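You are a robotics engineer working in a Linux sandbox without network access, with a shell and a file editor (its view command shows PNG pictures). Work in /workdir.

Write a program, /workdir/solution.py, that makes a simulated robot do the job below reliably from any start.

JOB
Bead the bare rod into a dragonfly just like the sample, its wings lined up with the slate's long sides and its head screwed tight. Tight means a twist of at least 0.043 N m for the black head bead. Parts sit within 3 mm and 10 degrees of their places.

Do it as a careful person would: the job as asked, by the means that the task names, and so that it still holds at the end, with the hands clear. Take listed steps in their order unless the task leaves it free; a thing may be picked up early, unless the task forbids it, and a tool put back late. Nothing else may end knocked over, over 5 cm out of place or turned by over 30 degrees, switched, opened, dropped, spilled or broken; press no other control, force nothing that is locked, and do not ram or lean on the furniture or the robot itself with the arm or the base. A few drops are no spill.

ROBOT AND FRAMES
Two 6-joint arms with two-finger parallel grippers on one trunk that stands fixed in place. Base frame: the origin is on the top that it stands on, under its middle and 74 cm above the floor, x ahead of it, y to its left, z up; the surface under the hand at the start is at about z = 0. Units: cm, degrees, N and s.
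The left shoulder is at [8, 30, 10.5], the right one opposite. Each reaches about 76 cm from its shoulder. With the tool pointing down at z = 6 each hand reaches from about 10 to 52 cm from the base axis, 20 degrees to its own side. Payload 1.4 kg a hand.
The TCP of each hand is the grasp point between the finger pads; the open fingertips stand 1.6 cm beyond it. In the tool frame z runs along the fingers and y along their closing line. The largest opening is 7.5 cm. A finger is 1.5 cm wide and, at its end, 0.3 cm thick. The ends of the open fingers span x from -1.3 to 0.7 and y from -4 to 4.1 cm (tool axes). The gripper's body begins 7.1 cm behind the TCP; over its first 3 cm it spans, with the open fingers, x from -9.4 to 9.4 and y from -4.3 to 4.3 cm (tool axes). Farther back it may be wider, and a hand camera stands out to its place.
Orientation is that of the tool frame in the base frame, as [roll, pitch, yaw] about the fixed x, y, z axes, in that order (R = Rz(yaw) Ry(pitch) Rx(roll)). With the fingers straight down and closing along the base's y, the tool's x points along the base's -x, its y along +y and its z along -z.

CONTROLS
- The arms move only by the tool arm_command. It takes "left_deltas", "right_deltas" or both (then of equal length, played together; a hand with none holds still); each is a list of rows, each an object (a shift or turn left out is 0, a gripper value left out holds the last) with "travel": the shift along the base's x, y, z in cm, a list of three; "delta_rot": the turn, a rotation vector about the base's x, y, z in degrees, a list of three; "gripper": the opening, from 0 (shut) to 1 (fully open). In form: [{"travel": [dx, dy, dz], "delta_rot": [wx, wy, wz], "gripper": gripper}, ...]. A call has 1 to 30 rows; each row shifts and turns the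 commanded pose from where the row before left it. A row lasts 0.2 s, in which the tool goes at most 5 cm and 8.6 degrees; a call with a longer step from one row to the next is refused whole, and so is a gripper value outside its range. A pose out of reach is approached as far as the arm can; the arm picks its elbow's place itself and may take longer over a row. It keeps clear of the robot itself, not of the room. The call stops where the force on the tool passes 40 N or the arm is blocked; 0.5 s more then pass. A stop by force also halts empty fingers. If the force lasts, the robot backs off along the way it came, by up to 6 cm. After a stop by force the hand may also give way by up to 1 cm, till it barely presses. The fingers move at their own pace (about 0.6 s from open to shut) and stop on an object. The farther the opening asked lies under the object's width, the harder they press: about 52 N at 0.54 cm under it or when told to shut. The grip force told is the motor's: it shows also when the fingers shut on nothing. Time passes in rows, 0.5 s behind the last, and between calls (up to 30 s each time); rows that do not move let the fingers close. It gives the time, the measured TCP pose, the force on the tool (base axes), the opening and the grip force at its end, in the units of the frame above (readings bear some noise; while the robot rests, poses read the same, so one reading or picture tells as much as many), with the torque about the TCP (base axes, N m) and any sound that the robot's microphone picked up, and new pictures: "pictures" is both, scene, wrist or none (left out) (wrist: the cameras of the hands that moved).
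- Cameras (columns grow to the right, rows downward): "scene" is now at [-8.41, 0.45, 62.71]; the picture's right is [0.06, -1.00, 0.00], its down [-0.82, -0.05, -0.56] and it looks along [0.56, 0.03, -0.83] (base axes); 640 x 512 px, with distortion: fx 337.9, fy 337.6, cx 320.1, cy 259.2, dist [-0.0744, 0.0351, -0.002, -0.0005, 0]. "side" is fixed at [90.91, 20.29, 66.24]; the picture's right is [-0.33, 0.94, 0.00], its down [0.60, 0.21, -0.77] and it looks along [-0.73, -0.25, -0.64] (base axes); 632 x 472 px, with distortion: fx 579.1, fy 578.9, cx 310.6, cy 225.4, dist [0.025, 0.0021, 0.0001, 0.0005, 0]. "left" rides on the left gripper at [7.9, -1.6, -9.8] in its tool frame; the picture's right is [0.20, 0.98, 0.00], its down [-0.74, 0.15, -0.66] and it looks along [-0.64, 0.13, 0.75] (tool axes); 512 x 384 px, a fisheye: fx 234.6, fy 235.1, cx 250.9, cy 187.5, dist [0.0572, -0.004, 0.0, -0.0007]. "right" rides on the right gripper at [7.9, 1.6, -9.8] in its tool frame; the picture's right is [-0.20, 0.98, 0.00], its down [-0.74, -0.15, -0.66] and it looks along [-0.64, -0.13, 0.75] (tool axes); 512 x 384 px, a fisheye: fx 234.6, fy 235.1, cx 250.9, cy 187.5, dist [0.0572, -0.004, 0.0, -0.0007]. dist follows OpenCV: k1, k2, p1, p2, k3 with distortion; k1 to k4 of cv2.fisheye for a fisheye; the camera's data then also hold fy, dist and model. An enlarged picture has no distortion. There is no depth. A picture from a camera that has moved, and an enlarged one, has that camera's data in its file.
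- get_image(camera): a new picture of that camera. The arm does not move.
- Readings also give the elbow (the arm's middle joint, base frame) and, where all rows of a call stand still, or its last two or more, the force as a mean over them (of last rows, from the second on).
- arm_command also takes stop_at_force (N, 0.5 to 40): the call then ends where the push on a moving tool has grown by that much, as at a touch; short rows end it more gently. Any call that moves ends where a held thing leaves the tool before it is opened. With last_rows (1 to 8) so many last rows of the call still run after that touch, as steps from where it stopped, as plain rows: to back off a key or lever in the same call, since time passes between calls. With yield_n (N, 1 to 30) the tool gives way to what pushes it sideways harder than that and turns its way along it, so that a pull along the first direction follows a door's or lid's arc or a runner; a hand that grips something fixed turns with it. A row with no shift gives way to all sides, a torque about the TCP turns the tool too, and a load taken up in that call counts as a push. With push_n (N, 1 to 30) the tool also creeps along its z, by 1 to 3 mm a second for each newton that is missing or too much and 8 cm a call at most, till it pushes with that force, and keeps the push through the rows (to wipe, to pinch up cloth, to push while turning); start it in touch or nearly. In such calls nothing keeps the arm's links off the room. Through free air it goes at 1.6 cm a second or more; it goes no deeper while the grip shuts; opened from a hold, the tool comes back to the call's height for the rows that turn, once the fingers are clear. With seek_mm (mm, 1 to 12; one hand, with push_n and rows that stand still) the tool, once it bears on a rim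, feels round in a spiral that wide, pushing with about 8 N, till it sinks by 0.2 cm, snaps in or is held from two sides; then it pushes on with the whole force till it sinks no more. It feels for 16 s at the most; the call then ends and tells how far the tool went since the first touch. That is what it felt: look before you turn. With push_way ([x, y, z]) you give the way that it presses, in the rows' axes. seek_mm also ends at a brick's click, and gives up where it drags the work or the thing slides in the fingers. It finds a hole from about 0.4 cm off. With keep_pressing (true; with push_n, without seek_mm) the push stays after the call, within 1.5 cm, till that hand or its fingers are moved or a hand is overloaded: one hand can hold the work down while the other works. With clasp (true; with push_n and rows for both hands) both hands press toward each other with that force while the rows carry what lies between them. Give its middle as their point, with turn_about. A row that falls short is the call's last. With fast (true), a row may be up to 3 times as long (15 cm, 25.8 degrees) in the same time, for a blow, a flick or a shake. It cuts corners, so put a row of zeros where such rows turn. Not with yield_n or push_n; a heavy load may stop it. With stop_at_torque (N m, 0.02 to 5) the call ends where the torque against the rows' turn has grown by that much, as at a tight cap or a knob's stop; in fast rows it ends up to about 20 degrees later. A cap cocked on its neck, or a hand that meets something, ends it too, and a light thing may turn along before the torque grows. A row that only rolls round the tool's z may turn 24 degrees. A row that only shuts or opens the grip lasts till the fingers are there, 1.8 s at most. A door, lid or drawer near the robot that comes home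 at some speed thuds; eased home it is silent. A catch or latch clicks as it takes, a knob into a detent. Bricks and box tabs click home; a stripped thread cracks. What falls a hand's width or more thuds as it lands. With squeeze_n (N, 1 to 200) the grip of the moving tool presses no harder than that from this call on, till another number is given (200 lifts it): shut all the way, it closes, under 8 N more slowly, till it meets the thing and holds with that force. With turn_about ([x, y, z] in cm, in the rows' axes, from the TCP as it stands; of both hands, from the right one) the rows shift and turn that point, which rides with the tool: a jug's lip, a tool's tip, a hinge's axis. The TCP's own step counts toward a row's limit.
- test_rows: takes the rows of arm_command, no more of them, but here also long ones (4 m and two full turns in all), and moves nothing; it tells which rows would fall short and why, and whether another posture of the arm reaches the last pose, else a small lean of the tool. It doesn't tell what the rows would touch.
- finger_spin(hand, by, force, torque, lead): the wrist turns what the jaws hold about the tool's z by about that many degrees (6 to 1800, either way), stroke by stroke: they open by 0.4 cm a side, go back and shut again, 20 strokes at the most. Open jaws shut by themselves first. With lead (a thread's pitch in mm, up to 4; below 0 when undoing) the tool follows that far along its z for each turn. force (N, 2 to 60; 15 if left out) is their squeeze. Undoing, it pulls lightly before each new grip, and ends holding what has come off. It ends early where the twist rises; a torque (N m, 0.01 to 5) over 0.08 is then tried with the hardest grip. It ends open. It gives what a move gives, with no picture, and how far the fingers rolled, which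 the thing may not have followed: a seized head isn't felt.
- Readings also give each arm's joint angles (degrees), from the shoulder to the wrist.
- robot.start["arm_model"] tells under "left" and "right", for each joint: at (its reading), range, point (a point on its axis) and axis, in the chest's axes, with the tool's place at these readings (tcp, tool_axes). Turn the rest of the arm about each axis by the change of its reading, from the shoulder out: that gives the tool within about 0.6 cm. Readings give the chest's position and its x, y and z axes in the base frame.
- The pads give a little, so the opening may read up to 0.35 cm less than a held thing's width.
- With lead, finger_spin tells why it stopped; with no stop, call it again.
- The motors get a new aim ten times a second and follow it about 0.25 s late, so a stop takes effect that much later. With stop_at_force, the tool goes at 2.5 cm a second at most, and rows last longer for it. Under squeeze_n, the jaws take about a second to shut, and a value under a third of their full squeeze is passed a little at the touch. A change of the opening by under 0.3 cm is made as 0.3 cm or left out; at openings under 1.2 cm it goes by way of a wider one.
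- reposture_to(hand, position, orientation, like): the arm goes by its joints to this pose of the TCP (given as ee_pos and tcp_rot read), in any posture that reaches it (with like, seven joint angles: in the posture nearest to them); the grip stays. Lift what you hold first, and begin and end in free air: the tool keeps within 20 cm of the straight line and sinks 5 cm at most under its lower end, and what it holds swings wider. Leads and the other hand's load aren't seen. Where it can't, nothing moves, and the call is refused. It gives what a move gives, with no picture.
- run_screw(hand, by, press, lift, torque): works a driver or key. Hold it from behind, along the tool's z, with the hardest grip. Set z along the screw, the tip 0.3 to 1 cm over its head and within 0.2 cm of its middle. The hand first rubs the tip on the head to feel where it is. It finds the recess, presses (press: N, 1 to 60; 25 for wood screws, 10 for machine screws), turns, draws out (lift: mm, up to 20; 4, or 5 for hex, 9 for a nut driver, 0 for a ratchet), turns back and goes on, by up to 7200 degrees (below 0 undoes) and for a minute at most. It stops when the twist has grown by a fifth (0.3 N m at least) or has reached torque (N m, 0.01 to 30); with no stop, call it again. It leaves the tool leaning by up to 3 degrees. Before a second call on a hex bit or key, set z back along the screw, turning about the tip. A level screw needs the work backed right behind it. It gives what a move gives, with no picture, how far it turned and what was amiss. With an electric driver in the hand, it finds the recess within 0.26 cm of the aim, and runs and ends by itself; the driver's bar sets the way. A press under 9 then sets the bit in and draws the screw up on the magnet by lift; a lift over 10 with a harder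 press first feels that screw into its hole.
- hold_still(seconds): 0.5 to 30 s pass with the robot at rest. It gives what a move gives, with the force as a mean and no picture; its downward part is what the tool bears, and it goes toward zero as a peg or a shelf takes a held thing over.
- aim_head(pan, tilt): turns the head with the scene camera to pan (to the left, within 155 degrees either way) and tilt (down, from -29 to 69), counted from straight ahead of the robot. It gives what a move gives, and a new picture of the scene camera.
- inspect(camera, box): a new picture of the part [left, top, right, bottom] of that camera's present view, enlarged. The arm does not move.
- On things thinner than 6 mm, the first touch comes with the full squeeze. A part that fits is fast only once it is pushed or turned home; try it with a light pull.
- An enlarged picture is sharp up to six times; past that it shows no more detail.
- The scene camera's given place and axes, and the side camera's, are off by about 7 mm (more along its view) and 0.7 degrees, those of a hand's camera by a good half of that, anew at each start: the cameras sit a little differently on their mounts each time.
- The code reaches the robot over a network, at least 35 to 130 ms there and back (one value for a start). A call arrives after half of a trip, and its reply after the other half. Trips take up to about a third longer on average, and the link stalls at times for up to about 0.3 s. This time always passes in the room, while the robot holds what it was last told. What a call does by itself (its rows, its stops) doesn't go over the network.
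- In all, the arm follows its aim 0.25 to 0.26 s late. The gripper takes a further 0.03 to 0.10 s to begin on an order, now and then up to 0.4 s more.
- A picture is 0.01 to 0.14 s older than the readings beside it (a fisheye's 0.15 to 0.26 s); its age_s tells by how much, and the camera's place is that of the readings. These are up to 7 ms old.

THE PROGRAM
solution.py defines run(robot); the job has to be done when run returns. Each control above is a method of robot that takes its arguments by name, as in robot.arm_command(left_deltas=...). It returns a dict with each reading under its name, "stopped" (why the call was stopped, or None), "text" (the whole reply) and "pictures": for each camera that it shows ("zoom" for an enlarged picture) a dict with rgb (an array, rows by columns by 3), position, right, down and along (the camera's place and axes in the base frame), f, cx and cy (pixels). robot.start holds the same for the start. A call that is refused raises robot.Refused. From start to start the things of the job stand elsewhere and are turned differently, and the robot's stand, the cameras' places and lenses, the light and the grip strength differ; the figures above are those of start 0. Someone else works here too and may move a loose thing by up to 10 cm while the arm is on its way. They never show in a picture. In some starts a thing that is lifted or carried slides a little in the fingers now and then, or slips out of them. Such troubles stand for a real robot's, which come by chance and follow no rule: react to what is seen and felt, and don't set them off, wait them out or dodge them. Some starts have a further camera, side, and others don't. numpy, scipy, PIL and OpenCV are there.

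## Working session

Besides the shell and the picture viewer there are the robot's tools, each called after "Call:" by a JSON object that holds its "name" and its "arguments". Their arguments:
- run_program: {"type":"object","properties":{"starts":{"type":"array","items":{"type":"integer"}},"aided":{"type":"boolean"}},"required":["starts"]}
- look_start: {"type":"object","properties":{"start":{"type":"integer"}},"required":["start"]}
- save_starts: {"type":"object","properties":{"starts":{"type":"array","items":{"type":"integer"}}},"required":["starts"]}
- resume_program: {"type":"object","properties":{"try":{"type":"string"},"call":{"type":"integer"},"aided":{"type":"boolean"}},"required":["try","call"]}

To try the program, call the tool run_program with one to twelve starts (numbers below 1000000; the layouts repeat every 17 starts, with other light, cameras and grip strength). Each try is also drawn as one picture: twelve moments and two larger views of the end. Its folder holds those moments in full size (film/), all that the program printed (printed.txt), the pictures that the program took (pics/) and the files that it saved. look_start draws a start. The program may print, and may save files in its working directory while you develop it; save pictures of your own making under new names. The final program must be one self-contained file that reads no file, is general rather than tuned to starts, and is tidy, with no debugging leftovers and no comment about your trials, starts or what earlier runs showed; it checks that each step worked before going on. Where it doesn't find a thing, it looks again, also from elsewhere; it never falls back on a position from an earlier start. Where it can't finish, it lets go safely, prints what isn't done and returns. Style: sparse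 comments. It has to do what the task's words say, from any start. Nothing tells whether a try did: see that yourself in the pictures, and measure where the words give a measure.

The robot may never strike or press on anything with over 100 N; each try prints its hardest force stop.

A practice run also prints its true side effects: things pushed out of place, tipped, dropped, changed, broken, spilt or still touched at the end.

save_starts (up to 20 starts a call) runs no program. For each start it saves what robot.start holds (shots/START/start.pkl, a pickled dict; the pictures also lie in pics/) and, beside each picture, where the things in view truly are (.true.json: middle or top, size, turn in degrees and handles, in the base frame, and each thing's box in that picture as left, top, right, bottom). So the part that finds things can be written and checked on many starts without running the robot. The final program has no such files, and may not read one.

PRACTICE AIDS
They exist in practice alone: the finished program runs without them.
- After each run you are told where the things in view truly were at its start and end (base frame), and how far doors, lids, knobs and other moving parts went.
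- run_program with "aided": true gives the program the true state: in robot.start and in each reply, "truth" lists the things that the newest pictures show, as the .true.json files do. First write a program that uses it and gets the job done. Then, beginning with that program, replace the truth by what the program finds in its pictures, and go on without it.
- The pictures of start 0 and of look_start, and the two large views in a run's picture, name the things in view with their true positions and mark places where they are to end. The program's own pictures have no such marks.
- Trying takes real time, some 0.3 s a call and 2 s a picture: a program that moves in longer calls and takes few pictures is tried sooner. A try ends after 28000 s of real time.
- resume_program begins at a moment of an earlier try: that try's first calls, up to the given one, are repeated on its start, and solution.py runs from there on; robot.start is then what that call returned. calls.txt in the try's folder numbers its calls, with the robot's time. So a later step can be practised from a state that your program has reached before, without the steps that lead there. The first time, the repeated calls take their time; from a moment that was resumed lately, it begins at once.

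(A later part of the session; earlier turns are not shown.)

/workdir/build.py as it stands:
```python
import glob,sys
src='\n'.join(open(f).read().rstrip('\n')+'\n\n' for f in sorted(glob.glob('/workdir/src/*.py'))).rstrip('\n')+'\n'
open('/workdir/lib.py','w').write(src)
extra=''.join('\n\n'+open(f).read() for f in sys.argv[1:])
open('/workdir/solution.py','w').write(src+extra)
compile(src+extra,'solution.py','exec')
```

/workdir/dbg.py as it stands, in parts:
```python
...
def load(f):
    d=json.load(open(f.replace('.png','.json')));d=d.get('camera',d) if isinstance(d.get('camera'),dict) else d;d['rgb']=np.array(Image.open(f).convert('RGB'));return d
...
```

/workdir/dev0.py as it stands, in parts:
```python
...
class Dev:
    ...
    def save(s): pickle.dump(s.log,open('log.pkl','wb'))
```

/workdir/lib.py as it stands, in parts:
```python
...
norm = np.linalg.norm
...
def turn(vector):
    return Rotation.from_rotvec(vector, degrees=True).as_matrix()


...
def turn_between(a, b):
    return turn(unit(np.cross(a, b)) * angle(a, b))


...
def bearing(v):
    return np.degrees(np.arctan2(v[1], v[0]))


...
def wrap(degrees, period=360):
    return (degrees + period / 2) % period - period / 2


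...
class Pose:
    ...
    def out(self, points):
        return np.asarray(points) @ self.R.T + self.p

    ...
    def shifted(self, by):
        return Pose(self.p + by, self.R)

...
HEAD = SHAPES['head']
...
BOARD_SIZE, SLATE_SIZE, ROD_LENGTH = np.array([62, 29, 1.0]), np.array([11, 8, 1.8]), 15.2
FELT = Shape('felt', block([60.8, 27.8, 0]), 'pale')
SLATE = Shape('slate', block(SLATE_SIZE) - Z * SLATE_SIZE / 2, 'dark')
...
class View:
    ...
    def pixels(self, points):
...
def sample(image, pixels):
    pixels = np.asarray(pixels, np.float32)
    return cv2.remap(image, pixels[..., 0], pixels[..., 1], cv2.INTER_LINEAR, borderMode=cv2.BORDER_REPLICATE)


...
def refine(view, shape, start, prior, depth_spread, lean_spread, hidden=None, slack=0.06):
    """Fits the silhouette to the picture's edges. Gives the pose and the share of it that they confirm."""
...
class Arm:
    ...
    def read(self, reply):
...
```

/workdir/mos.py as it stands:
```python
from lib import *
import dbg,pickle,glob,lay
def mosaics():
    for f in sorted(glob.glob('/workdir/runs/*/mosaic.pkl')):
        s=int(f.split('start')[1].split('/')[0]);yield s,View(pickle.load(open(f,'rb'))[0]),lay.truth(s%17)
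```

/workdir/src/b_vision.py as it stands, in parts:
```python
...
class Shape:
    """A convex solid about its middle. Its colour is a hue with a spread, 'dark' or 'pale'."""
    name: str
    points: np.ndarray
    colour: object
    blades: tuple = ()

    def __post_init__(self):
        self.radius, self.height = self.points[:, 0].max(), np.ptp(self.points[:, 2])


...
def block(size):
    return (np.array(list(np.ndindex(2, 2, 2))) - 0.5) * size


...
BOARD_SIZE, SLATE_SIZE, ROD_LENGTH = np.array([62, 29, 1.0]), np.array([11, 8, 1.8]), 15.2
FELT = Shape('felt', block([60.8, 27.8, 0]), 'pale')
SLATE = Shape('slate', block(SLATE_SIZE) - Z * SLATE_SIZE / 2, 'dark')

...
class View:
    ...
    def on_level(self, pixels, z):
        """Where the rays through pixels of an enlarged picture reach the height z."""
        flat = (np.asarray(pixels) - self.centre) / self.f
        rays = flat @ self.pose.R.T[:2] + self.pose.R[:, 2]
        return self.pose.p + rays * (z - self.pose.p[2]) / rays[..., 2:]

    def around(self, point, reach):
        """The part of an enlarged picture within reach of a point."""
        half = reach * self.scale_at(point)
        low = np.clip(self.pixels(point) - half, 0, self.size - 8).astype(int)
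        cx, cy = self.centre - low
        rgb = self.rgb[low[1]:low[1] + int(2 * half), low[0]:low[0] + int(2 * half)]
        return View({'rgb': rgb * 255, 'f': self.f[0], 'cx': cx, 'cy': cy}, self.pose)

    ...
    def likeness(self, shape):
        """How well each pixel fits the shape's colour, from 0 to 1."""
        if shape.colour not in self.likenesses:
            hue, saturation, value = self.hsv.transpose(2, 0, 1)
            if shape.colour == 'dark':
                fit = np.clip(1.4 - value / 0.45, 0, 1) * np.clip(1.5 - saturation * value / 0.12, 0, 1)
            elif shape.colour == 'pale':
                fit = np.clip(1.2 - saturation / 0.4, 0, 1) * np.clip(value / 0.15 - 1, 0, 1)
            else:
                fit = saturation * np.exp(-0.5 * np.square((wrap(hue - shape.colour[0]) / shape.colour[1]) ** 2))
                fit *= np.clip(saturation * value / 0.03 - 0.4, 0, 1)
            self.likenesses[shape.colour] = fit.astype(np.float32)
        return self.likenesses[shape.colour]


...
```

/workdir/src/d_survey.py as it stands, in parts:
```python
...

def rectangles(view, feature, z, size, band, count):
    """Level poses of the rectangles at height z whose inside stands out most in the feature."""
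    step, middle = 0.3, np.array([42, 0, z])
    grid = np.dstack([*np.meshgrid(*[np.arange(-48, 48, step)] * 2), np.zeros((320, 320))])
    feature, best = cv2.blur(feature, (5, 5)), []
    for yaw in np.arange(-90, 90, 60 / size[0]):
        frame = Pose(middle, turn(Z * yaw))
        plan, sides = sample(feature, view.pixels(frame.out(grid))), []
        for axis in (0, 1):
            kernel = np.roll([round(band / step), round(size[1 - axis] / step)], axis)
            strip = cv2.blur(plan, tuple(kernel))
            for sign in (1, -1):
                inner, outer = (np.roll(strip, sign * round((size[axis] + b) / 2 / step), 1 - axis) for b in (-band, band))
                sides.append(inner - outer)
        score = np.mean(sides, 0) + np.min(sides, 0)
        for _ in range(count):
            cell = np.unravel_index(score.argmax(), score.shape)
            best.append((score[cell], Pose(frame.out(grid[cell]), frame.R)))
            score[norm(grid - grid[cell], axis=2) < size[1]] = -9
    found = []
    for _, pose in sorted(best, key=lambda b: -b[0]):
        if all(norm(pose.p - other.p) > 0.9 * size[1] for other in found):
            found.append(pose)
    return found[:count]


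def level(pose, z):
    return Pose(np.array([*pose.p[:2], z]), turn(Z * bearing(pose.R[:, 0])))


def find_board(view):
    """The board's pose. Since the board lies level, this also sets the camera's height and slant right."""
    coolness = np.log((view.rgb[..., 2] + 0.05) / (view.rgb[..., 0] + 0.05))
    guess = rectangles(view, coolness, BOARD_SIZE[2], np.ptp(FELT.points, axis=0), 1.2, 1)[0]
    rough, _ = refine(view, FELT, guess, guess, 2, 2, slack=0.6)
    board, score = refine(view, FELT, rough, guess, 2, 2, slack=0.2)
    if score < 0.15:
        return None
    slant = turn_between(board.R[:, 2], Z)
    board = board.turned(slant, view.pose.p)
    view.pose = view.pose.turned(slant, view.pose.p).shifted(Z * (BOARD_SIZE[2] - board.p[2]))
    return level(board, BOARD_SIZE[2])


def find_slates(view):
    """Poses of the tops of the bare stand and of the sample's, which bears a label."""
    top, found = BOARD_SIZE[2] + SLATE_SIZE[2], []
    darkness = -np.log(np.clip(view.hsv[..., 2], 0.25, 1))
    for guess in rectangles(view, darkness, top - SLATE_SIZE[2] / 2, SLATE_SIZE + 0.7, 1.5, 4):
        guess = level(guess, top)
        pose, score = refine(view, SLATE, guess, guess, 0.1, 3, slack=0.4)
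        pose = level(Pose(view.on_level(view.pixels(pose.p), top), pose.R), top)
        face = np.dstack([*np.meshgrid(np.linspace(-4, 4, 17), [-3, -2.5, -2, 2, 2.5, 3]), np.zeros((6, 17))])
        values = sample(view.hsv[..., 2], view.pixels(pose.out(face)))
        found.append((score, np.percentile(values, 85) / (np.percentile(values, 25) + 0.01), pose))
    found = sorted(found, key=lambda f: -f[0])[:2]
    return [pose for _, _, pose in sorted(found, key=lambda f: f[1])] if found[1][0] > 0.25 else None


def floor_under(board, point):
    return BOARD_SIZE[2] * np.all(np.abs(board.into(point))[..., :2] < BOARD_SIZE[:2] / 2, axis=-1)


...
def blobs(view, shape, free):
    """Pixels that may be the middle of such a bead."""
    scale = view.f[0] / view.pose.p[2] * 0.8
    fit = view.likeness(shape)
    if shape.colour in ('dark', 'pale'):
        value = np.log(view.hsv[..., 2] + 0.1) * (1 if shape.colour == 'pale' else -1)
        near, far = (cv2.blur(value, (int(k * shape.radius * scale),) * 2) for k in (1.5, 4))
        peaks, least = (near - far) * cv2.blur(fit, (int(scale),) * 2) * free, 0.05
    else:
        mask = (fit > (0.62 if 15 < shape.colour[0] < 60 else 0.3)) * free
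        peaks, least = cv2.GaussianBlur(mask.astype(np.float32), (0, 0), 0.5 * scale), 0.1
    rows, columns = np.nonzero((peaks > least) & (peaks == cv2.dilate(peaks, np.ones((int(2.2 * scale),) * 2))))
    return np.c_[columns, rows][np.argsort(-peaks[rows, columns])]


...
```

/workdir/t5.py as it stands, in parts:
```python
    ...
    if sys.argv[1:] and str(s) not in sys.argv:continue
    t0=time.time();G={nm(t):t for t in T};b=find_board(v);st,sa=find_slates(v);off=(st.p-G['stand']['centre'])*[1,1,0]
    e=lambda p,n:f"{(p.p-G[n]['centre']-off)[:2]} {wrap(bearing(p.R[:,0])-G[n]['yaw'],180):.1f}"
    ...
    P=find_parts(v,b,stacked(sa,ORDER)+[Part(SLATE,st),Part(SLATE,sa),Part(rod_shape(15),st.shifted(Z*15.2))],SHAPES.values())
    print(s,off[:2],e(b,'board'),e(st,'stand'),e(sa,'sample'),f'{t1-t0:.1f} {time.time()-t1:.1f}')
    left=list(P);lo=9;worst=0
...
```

```bash
cd /workdir && cat > t7.py <<'E'
from mos import *
ims=[]
for s,v,T in mosaics():
    print(s,s%17,v.size); ims.append((v.rgb*255).astype(np.uint8))
W=np.vstack([np.hstack([cv2.resize(i,(500,330),interpolation=cv2.INTER_AREA) for i in ims[k:k+3]]) for k in range(0,12,3)])
from PIL import Image
Image.fromarray(W).save('v/m.png')
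E
python build.py && python t7.py
```

```text
19 2 [1679 1497]
21 4 [1680 1497]
22 5 [1679 1498]
23 6 [1679 1496]
24 7 [1680 1496]
26 9 [1679 1496]
27 10 [1680 1497]
28 11 [1678 1498]
30 13 [1678 1496]
31 14 [1678 1496]
32 15 [1679 1497]
33 16 [1678 1497]
```

View /workdir/v/m.png

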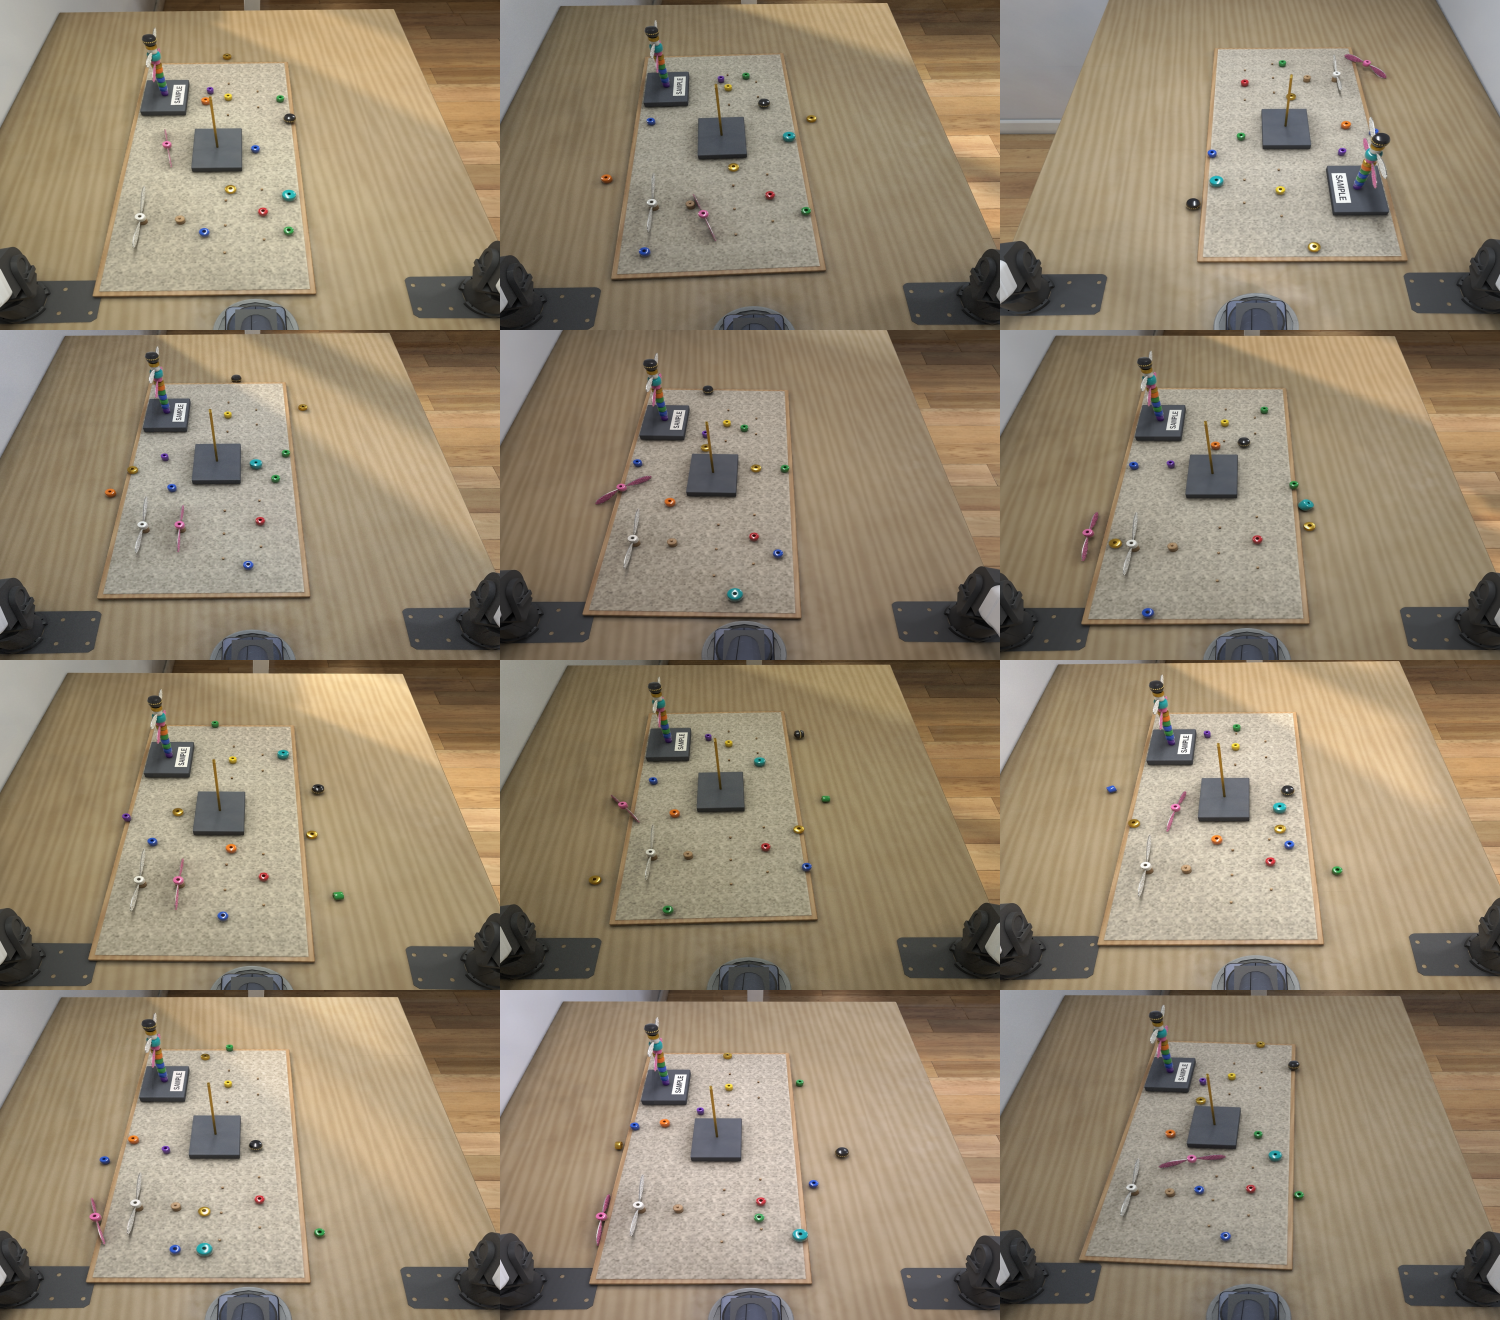

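```bash
cd /workdir && python - <<'E'
import re
s=open('src/d_survey.py').read()
old=s[s.index('def rectangles'):s.index('def level')]
new='''def rectangles(view, feature, middle, spread, size, band, count):
    """Level poses of the rectangles, within spread of the middle, whose inside stands out most in the feature."""
    step, half = 0.4, spread + norm(size[:2]) / 2
    grid = np.dstack(np.meshgrid(*[np.arange(-half, half, step)] * 2, 0))
    plan = sample(cv2.blur(feature, (7, 7)), view.pixels(middle + grid))
    remote, best = norm(grid, axis=2) > spread, []
    for yaw in np.arange(-90, 90, 50 / size[0]):
        frame = Pose(middle, turn(Z * yaw))
        turned, sides = sample(plan, (grid[..., :2] @ frame.R[:2, :2].T + half) / step), []
        for axis in (0, 1):
            strip = cv2.blur(turned, tuple(np.roll([round(band / step), round(size[1 - axis] / step)], axis)))
            for sign in (1, -1):
                inner, outer = (np.roll(strip, sign * round((size[axis] + b) / 2 / step), 1 - axis) for b in (-band, band))
                sides.append(inner - outer)
        score = np.where(remote, -9, np.mean(sides, 0) + 2 * np.min(sides, 0))
        for _ in range(count):
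            cell = np.unravel_index(score.argmax(), score.shape)
            best.append((score[cell], Pose(frame.out(grid[cell]), frame.R)))
            cv2.circle(score, (int(cell[1]), int(cell[0])), int(size[1] / step), -9, -1)
    found = []
    for _, pose in sorted(best, key=lambda b: -b[0]):
        if all(norm(pose.p - other.p) > 0.9 * size[1] for other in found):
            found.append(pose)
    return found[:count]


'''
s=s.replace(old,new)
s=s.replace("rectangles(view, coolness, BOARD_SIZE[2], np.ptp(FELT.points, axis=0), 1.2, 1)[0]","rectangles(view, coolness, np.array([40, 0, BOARD_SIZE[2]]), 20, np.ptp(FELT.points, axis=0), 1.2, 1)[0]")
s=s.replace("def find_slates(view):","def find_slates(view, board):")
s=s.replace("rectangles(view, darkness, top - SLATE_SIZE[2] / 2, SLATE_SIZE + 0.7, 1.5, 4)","rectangles(view, darkness, board.p + Z * SLATE_SIZE / 2, 28, SLATE_SIZE + 0.5, 1.2, 4)")
old=s[s.index("    if shape.colour in ('dark', 'pale'):\n        value = np.log"):s.index("    else:\n        mask")]
new='''    if shape.colour in ('dark', 'pale'):
        value = np.log(view.hsv[..., 2] + 0.1)
        filled = cv2.morphologyEx(value, cv2.MORPH_CLOSE, np.ones((int(0.8 * scale),) * 2))
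        near, far = (cv2.blur(filled, (int(k * shape.radius * scale),) * 2) for k in (1.3, 4))
        hole = cv2.blur(filled - value, (int(0.4 * scale),) * 2)
        peaks = (far - near if shape is HEAD else (near - far) * hole) * cv2.blur(fit, (int(scale),) * 2) * free
        least = 0.05 if shape is HEAD else 0.02
'''
s=s.replace(old,new)
s=s.replace('''        pose, score = refine(view, SLATE, guess, guess, 0.1, 3, slack=0.4)
''','''        pose, _ = refine(view, SLATE, guess, guess, 0.1, 3, slack=0.5)
        pose, score = refine(view, SLATE, level(pose, top), level(pose, top), 0.1, 1, slack=0.25)
''')
open('src/d_survey.py','w').write(s)
E
sed -i 's/find_slates(v)/find_slates(v,b)/' t5.py; python build.py; (python t5.py 19 21 22 23 24 26 > v/a.txt 2>&1 & python t5.py 27 28 30 31 32 33 > v/b.txt 2>&1; wait); cat v/a.txt v/b.txt
```

```text
19 [0.16 0.72] [-0.07  0.05] 0.8 [0. 0.] 0.5 [0.02 0.39] 0.8 0.9 5.2
    low 0.99 worst 0.52 extra [('red', 1.19, [22.0, -1.0])]
21 [-2.07  0.95] [-0.74  0.  ] 0.7 [0. 0.] 0.9 [-0.25  0.32] 0.9 0.7 4.1
    low 0.95 worst 0.61 extra [('yellow', 1.2, [57.0, 5.0])]
22 [ 0.84 -0.31] [-0.25  0.01] 0.1 [0. 0.] 0.4 [-0.15 -0.3 ] 0.3 0.8 5.1
    blue 0.40 tilt 89/0 dyaw 0 [ 1.21 -0.7  -1.23]
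    pink 1.24 tilt 0/7 dyaw -6 [ 0.49 -0.34  0.18]
    low 0.40 worst 1.40 extra [('red', 1.21, [59.0, 1.0])]
23 [-0.22  0.41] [-0.85  0.08] 0.7 [0. 0.] 0.4 [-0.48  0.2 ] 0.6 0.7 4.2
    low 0.82 worst 0.50 extra [('yellow', 1.22, [59.0, 5.0])]
24 [1.4  0.84] [-0.02  0.04] -0.1 [0. 0.] -0.3 [0.14 0.23] -0.1 0.8 4.6
    pink 1.30 tilt 0/7 dyaw 4 [-0.44  0.05  1.22]
    low 0.87 worst 0.57 extra [('red', 1.19, [23.0, -1.0])]
26 [0.04 0.68] [-0.24  0.04] 0.2 [0. 0.] 0.0 [-0.05  0.21] 0.2 0.8 5.8
    teal 0.89 tilt 36/32 dyaw 0 [ 0.1  -0.23 -0.32]
    low 0.89 worst 0.41 extra [('red', 1.17, [22.0, -1.0])]
27 [-0.7  1.5] [-0.73  0.17] -0.7 [0. 0.] -0.8 [ 0.45 -0.01] -0.8 0.9 6.4
    purple 1.15 tilt 0/0 dyaw 0 [ 0.74  0.41 -0.09]
    green 0.84 tilt 93/90 dyaw 0 [-0.48  0.14 -0.01]
    green 1.16 tilt 0/0 dyaw 0 [ 1.47 -0.14 -1.02]
    low 0.72 worst 1.47 extra [('red', 1.18, [21.0, 0.0]), ('gold', 0.37, [53.0, 9.0])]
28 [1.09 4.14] [0.53 0.14] -6.1 [0. 0.] -2.2 [-7.33 -0.17] 1.2 0.6 9.8
   MISSING purple [62.1, 8.0, 1.8]
   MISSING blue [46.7, 17.1, 1.7]
    green 0.96 tilt 1/0 dyaw 0 [ 0.78 -0.47 -0.1 ]
    blue 1.01 tilt 0/0 dyaw 0 [ 0.54  0.49 -1.09]
    green 0.71 tilt 91/90 dyaw 0 [-0.73  0.92 -0.04]
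    gold 1.12 tilt 0/180 dyaw 0 [ 1.05 -0.34 -0.04]
    white 0.85 tilt 0/0 dyaw 1 [ 0.69 -0.36 -0.76]
   MISSING head [64.2, -10.1, 1.0]
    low 0.71 worst 1.17 extra [('yellow', 1.14, [61.0, 8.0]), ('purple', 0.68, [63.0, 20.0]), ('blue', 0.66, [69.0, 21.0]), ('green', 0.65, [67.0, 21.0]), ('head', 0.65, [62.0, -5.0]), ('blue', 0.62, [65.0, 21.0]), ('green', 0.59, [71.0, 22.0]), ('orange', 0.58, [73.0, 22.0]), ('teal', 0.57, [81.0, 24.0]), ('gold', 0.49, [77.0, 23.0])]
30 [0.63 0.12] [0.44 0.03] 0.1 [0. 0.] -0.2 [0.14 0.44] 0.0 0.8 5.5
    blue 0.86 tilt 94/90 dyaw 0 [ 0.02  0.43 -0.01]
    low 0.86 worst 0.65 extra [('red', 1.19, [24.0, -3.0])]
31 [0.3 0.5] [-0.23  0.04] -0.1 [0. 0.] -0.3 [-0.03  0.1 ] -0.2 0.8 5.7
    low 1.06 worst 0.57 extra [('red', 1.2, [22.0, -1.0])]
32 [-0.31  1.65] [6.52 0.22] 0.1 [0. 0.] -0.2 [0.24 0.1 ] 0.2 1.0 5.4
    gold 0.86 tilt 88/90 dyaw 0 [ 0.66  0.5  -0.32]
    low 0.86 worst 0.83 extra [('red', 1.17, [22.0, 0.0])]
33 [0.33 0.32] [-0.18  0.04] -0.6 [0. 0.] -0.6 [ 0.13 -0.09] -0.6 0.6 4.2
    low 0.94 worst 0.46 extra [('red', 1.18, [24.0, 0.0])]
```

```bash
cd /workdir && cat > t6.py <<'E'
from mos import *
ims=[]
for s,v,T in mosaics():
    if s not in(28,32):continue
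    coolness = np.log((v.rgb[..., 2] + 0.05) / (v.rgb[..., 0] + 0.05))
    g=np.dstack(np.meshgrid(np.arange(0,84,.15),np.arange(-20,30,.15),1))
    pl=lambda f:sample(cv2.blur(f,(3,3)),v.pixels(g))
    n=lambda a:np.dstack([cv2.normalize(np.clip(a,*np.percentile(a,[2,98])),None,0,255,cv2.NORM_MINMAX).astype(np.uint8)]*3)
    ims.append(np.hstack([(pl(v.rgb)*255).astype(np.uint8),n(pl(coolness)),n(pl(-np.log(np.clip(v.hsv[..., 2], 0.25, 1))))]))
    print([(t['name'],t['centre'],t['yaw']) for t in T if 'board' in t['name'] or 'sample' in t['name']])
from PIL import Image
Image.fromarray(np.vstack(ims)).save('v/m.png')
E
python t6.py
```

```text
[('sample dragonfly', [59.4, 15.4, 10.2], 2.0), ('cream bead board', [43.1, 5.9, 1.5], 2.0)]
[('sample dragonfly', [54.0, 15.5, 10.2], 0.0), ('cream bead board', [37.5, 6.5, 1.5], 0.0)]
```

View /workdir/v/m.png

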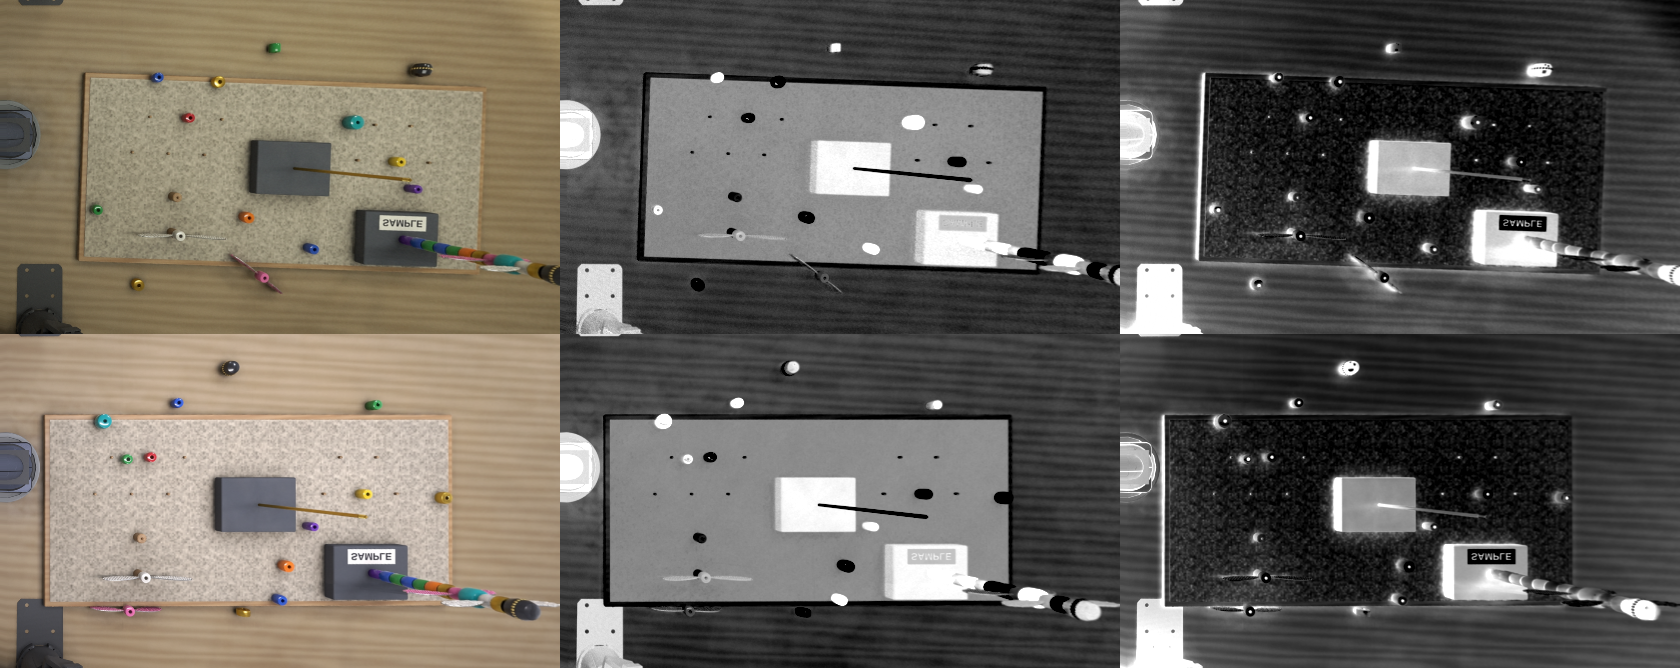

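```bash
cd /workdir && python - <<'E'
s=open('src/d_survey.py').read()
old=s[s.index('def rectangles'):s.index('def floor_under')]
new='''def rectangles(view, z, size):
    """Level poses of the patches of that size, at height z, that are cooler in colour than what lies around."""
    step, corner = 0.2, np.array([-4, -46, z])
    grid = corner + np.dstack(np.meshgrid(*[np.arange(0, 92, step)] * 2, 0))
    plan = sample(cv2.blur(view.likeness(FELT), (5, 5)), view.pixels(grid))
    plan = cv2.morphologyEx(plan, cv2.MORPH_CLOSE, np.ones((5, 5)))
    plan = cv2.morphologyEx(plan, cv2.MORPH_OPEN, cv2.getStructuringElement(cv2.MORPH_ELLIPSE, (11, 11)))
    fits, found = [], []
    for threshold in np.arange(*np.percentile(plan, [5, 100]), 0.02):
        for contour in cv2.findContours(np.uint8(plan > threshold), cv2.RETR_EXTERNAL, cv2.CHAIN_APPROX_SIMPLE)[0]:
            middle, sides, yaw = cv2.minAreaRect(contour)
            misfit = norm(np.sort(sides)[::-1] * step / size[:2] - 1)
            misfit += 0.5 * (1 - cv2.contourArea(contour) / (np.prod(sides) + 1))
            fits.append((misfit, Pose(corner + np.r_[middle, 0] * step, turn(Z * (yaw + 90 * (sides[1] > sides[0]))))))
    for misfit, pose in sorted(fits, key=lambda fit: fit[0]):
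        if misfit < 0.5 and all(norm(pose.p - other.p) > 0.9 * size[1] for other in found):
            found.append(pose)
    return found


def level(pose, z):
    return Pose(np.array([*pose.p[:2], z]), turn(Z * wrap(bearing(pose.R[:, 0]), 180)))


def find_board(view):
    """The board's pose. Since the board lies level, this also sets the camera's height and slant right."""
    for guess in rectangles(view, BOARD_SIZE[2], np.ptp(FELT.points, axis=0)):
        rough, _ = refine(view, FELT, guess, guess, 2, 2, slack=0.6)
        board, score = refine(view, FELT, rough, guess, 2, 2, slack=0.2)
        if score > 0.15:
            slant = turn_between(board.R[:, 2], Z)
            board = board.turned(slant, view.pose.p)
            view.pose = view.pose.turned(slant, view.pose.p).shifted(Z * (BOARD_SIZE[2] - board.p[2]))
            return level(board, BOARD_SIZE[2])
    return None


def find_slates(view, board):
    """Poses of the tops of the bare stand and of the sample's, which bears a label."""
    found = []
    for guess in rectangles(view, SLATE_TOP - SLATE_SIZE[2] / 2, SLATE_SIZE + 0.8):
        pose = level(guess, SLATE_TOP)
        for slack in (0.6, 0.25):
            pose, score = refine(view, SLATE, pose, pose, 0.05, 1, slack=slack)
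            pose = level(Pose(view.on_level(view.pixels(pose.p), SLATE_TOP), pose.R), SLATE_TOP)
        face = np.dstack(np.meshgrid(np.linspace(-4, 4, 17), [-3, -2.5, -2, 2, 2.5, 3], 0))
        values = sample(view.hsv[..., 2], view.pixels(pose.out(face)))
        if score > 0.25 and floor_under(board, pose.p):
            found.append((np.percentile(values, 85) / (np.percentile(values, 25) + 0.01), pose))
    return [pose for _, pose in sorted(found[:2], key=lambda f: f[0])]


'''
s=s.replace(old,new);open('src/d_survey.py','w').write(s)
s=open('src/b_vision.py').read()
s=s.replace("""FELT = Shape('felt', block([60.8, 27.8, 0]), 'pale')""","""SLATE_TOP = BOARD_SIZE[2] + SLATE_SIZE[2]
FELT = Shape('felt', block([60.8, 27.8, 0]), 'cool')""").replace("Z * SLATE_SIZE / 2, 'dark')","Z * SLATE_SIZE / 2, 'cool')")
s=s.replace("""            else:
                fit = saturation * np.exp""","""            elif shape.colour == 'cool':
                fit = cv2.blur(np.log((self.rgb[..., 2] + 0.05) / (self.rgb[..., 0] + 0.05)), (3, 3))
            else:
                fit = saturation * np.exp""").replace("a hue with a spread, 'dark' or 'pale'","a hue with a spread, 'dark', 'pale' or 'cool'")
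open('src/b_vision.py','w').write(s)
E
sed -i 's/t0=time.time();G=/t0=time.time();p0=v.pose;G=/; s/print(s,off\[:2\],/print(s,round(v.pose.p[2]-p0.p[2],2),turn_of(v.pose.R@p0.R.T)[:2],off[:2],/' t5.py
python build.py; (python t5.py 19 21 22 23 24 26 > v/a.txt 2>&1 & python t5.py 27 28 30 31 32 33 > v/b.txt 2>&1; wait); cat v/a.txt v/b.txt
```

```text
19 1.13 [0.67 0.29] [0.28 0.66] [-0.2   0.04] 0.8 [0. 0.] 0.6 [0.02 0.39] 0.9 0.4 5.7
    low 0.99 worst 0.50 extra [('red', 1.18, [22.0, -1.0])]
21 1.74 [0.1  0.46] [-0.83  0.47] [-0.26  0.01] 1.0 [0. 0.] 1.0 [-0.09  0.4 ] 1.0 0.3 4.7
    low 0.99 worst 0.54 extra [('yellow', 1.19, [58.0, 4.0])]
22 -2.33 [ 0.15 -1.4 ] [ 1.5  -0.19] [ 0.45 -0.59] 0.3 [0. 0.] -0.3 [-0.16  0.33] -0.3 0.4 5.4
   MISSING blue [41.4, -20.6, 1.7]
    pink 1.20 tilt 0/7 dyaw -8 [ 0.93 -0.21  0.17]
    white 0.89 tilt 0/0 dyaw 0 [ 0.71 -0.11 -0.89]
    low 0.63 worst 0.95 extra [('red', 1.18, [60.0, 1.0])]
23 1.59 [1.01 0.62] [-0.22  1.29] [-0.77  0.04] 0.2 [0. 0.] 0.4 [-0.38  0.25] 0.2 0.4 5.2
    low 0.81 worst 0.47 extra [('yellow', 1.21, [59.0, 5.0])]
24 1.54 [-0.01  0.46] [1.56 0.91] [-0.16  0.04] -0.1 [0. 0.] -0.2 [0.14 0.24] 0.1 0.5 5.0
    pink 1.30 tilt 1/7 dyaw 4 [-0.57  0.05  1.22]
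    low 0.88 worst 0.57 extra [('red', 1.19, [23.0, -1.0])]
26 -0.16 [0.01 0.5 ] [-0.    0.64] [-0.22  0.04] 0.2 [0. 0.] 0.0 [0.11 0.22] 0.3 0.2 5.0
    teal 0.89 tilt 35/32 dyaw 0 [ 0.13 -0.23 -0.32]
    low 0.89 worst 0.38 extra [('red', 1.17, [22.0, -1.0])]
27 0.66 [ 0.46 -0.12] [-0.34 -0.04] [-0.16  0.05] -0.7 [0. 0.] -0.9 [ 0.32 -0.03] -0.5 0.3 6.1
    green 0.85 tilt 92/90 dyaw 0 [-0.5  -0.05 -0.01]
    low 0.67 worst 0.51 extra [('red', 1.18, [21.0, -1.0])]
28 2.67 [-0.13  0.8 ] [-0.02  0.15] [-0.53  0.07] 0.2 [0. 0.] 0.1 [-0.42  0.11] -0.3 0.3 7.5
    green 0.79 tilt 93/90 dyaw 0 [ 0.29 -0.22 -0.02]
    head 0.69 tilt 0/90 dyaw 0 [-0.74  0.11  0.41]
    low 0.69 worst 0.75 extra [('yellow', 1.19, [60.0, 4.0])]
30 -0.92 [0.46 0.23] [0.7  0.17] [0.27 0.03] 0.1 [0. 0.] -0.3 [0.2  0.43] 0.2 0.3 5.5
    blue 0.86 tilt 94/90 dyaw 0 [-0.1   0.43 -0.01]
    low 0.86 worst 0.53 extra [('red', 1.19, [24.0, -2.0])]
31 0.66 [0.42 0.6 ] [0.3  0.65] [-0.2   0.05] -0.2 [0. 0.] -0.3 [0.16 0.11] 0.0 0.3 4.9
    low 1.06 worst 0.58 extra [('red', 1.19, [22.0, -1.0])]
32 0.86 [ 0.77 -0.32] [1.21 0.82] [-1.    0.09] -0.0 [0. 0.] -0.4 [0.42 0.19] -0.0 0.4 5.3
    gold 0.86 tilt 89/90 dyaw 0 [ 0.36  0.48 -0.32]
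    low 0.86 worst 0.60 extra [('red', 1.17, [23.0, -1.0])]
33 1.89 [0.43 1.29] [0.37 0.39] [-0.22  0.04] -0.6 [0. 0.] -0.5 [ 0.19 -0.1 ] -0.6 0.3 5.5
    low 0.93 worst 0.45 extra [('red', 1.18, [24.0, 0.0])]
```

```bash
cd /workdir && ls runs; for d in runs/013*; do echo $d; tail -16 $d/printed.txt | cut -c1-200; done; python - <<'E'
import pickle
s=pickle.load(open('shots/0/start.pkl','rb'));print(s['arm_model']['left'])
E
```

```text
002_start0
003_start0
004_start0
005_start0
006_start0
007_start0
008_start11
008_start15
008_start7
009_start0
009_start12
010_start0
011_start0
012_start0
013_start0
014_start19
014_start21
014_start22
014_start23
014_start24
014_start26
014_start27
014_start28
014_start30
014_start31
014_start32
014_start33
runs/013_start0
25 0.04 4  [37.65  5.7  18.38] ph 4.1 az 5 0.05 1.98 [37.1, 5.6, 18.5] 79.0 -1.0 
26 0.04 4  [37.66  5.69 18.37] ph 13.3 az 5 0.01 1.99 [37.3, 5.6, 18.5] 6.0 -1.0 
27 0.04 4  [37.66  5.65 18.38] ph 5.9 az 6 -0.01 1.99 [37.3, 5.6, 18.5] -66.0 -1.0 
28 0.04 4  [37.63  5.73 18.35] ph 16.1 az 6 0.09 1.99 [37.3, 5.7, 18.4] -138.0 -1.0 
29 0.04 4  [37.7   5.72 18.33] ph 7.4 az 41 -0.17 2.0 [37.3, 5.7, 18.4] -171.0 -1.0 stopped in row 10 (right hand): the torque grew by the amount asked; the commanded pose is
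30 0.04 4  [37.64  5.62 18.31] ph 7.7 az 6 0.08 2.09 [36.6, 5.1, 18.5] 179.0 -18.0 
31 0.04 4  [36.79  4.71 18.3 ] ph 13.5 az 66 -0.12 2.12 [36.5, 4.8, 18.4] 179.0 -18.0 stopped in row 6 (right hand): the torque grew by the amount asked; the commanded pose is 
32 0.07 4  [36.8   4.73 18.28] ph 13.2 az 5 0.05 2.08 [36.0, 4.2, 18.4] 179.0 -29.0 
33 0.07 4  [36.36  4.14 18.29] ph 2.7 az 7 0.01 2.11 [36.0, 4.2, 18.4] 179.0 -32.0 
34 0.1 4  [36.3   4.11 18.28] ph 16.1 az 5 0.03 2.07 [34.7, 3.5, 18.4] 179.0 -53.0 
35 0.1 4  [35.07  3.41 18.28] ph 12.2 az 6 0.09 2.13 [34.6, 3.4, 18.4] 179.0 -56.0 
36 0.2 4  [34.84  3.33 18.29] ph 8.9 az 5 0.02 2.08 [33.8, 2.9, 18.4] 179.0 -69.0 
37 1 4  [34.16  2.86 18.29] ph 12.3 az 8 0.11 2.14 [33.5, 3.2, 18.4] 179.0 -89.0 
38 1 8  [33.86  3.1  18.31] ph 8.0 az 8 0.05 2.06 [33.5, 3.4, 18.4] 179.0 -136.0 
39 1 16  [33.86  3.39 18.29] ph 10.5 az 6 0.04 2.02 [33.2, 3.3, 18.4] -181.0 154.0 
40 1 32  [33.56  3.27 18.3 ] ph 6.1 az 6 0.09 2.0 [33.1, 3.2, 18.4] -181.0 79.0 
{'at': [0.58, 25.2, 0.0, 76.19, 79.32, 89.35, 0.76], 'range': [[-148.0, 173.0], [-88.0, 118.0], [0.0, 0.0], [2.0, 175.0], [-88.0, 88.0], [2.0, 178.0], [-118.0, 118.0]], 'point': [[6.0, 30.0, -4.09], [8.0, 29.98, 0.0], [8.0, 29.98, 0.0], [19.24, 29.86, 23.89], [44.44, 29.61, 24.94], [48.3, 29.57, 17.49], [44.31, 29.57, 14.01]], 'axis': [[0.0, 0.0, -1.0], [0.0102, 0.9999, 0.0], [0.0, 0.0, 0.0], [0.0102, 0.9999, 0.0], [0.0102, 0.9999, 0.0], [0.9999, -0.0102, -0.0124], [0.0125, 0.0112, 0.9999]], 'slides': [False, False, False, False, False, False, False], 'tcp': [39.74, 29.41, 0.96], 'tool_axes': [[-0.9999, -0.0031, 0.0125], [-0.0032, 0.9999, -0.0112], [-0.0125, -0.0112, -0.9999]]}
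```

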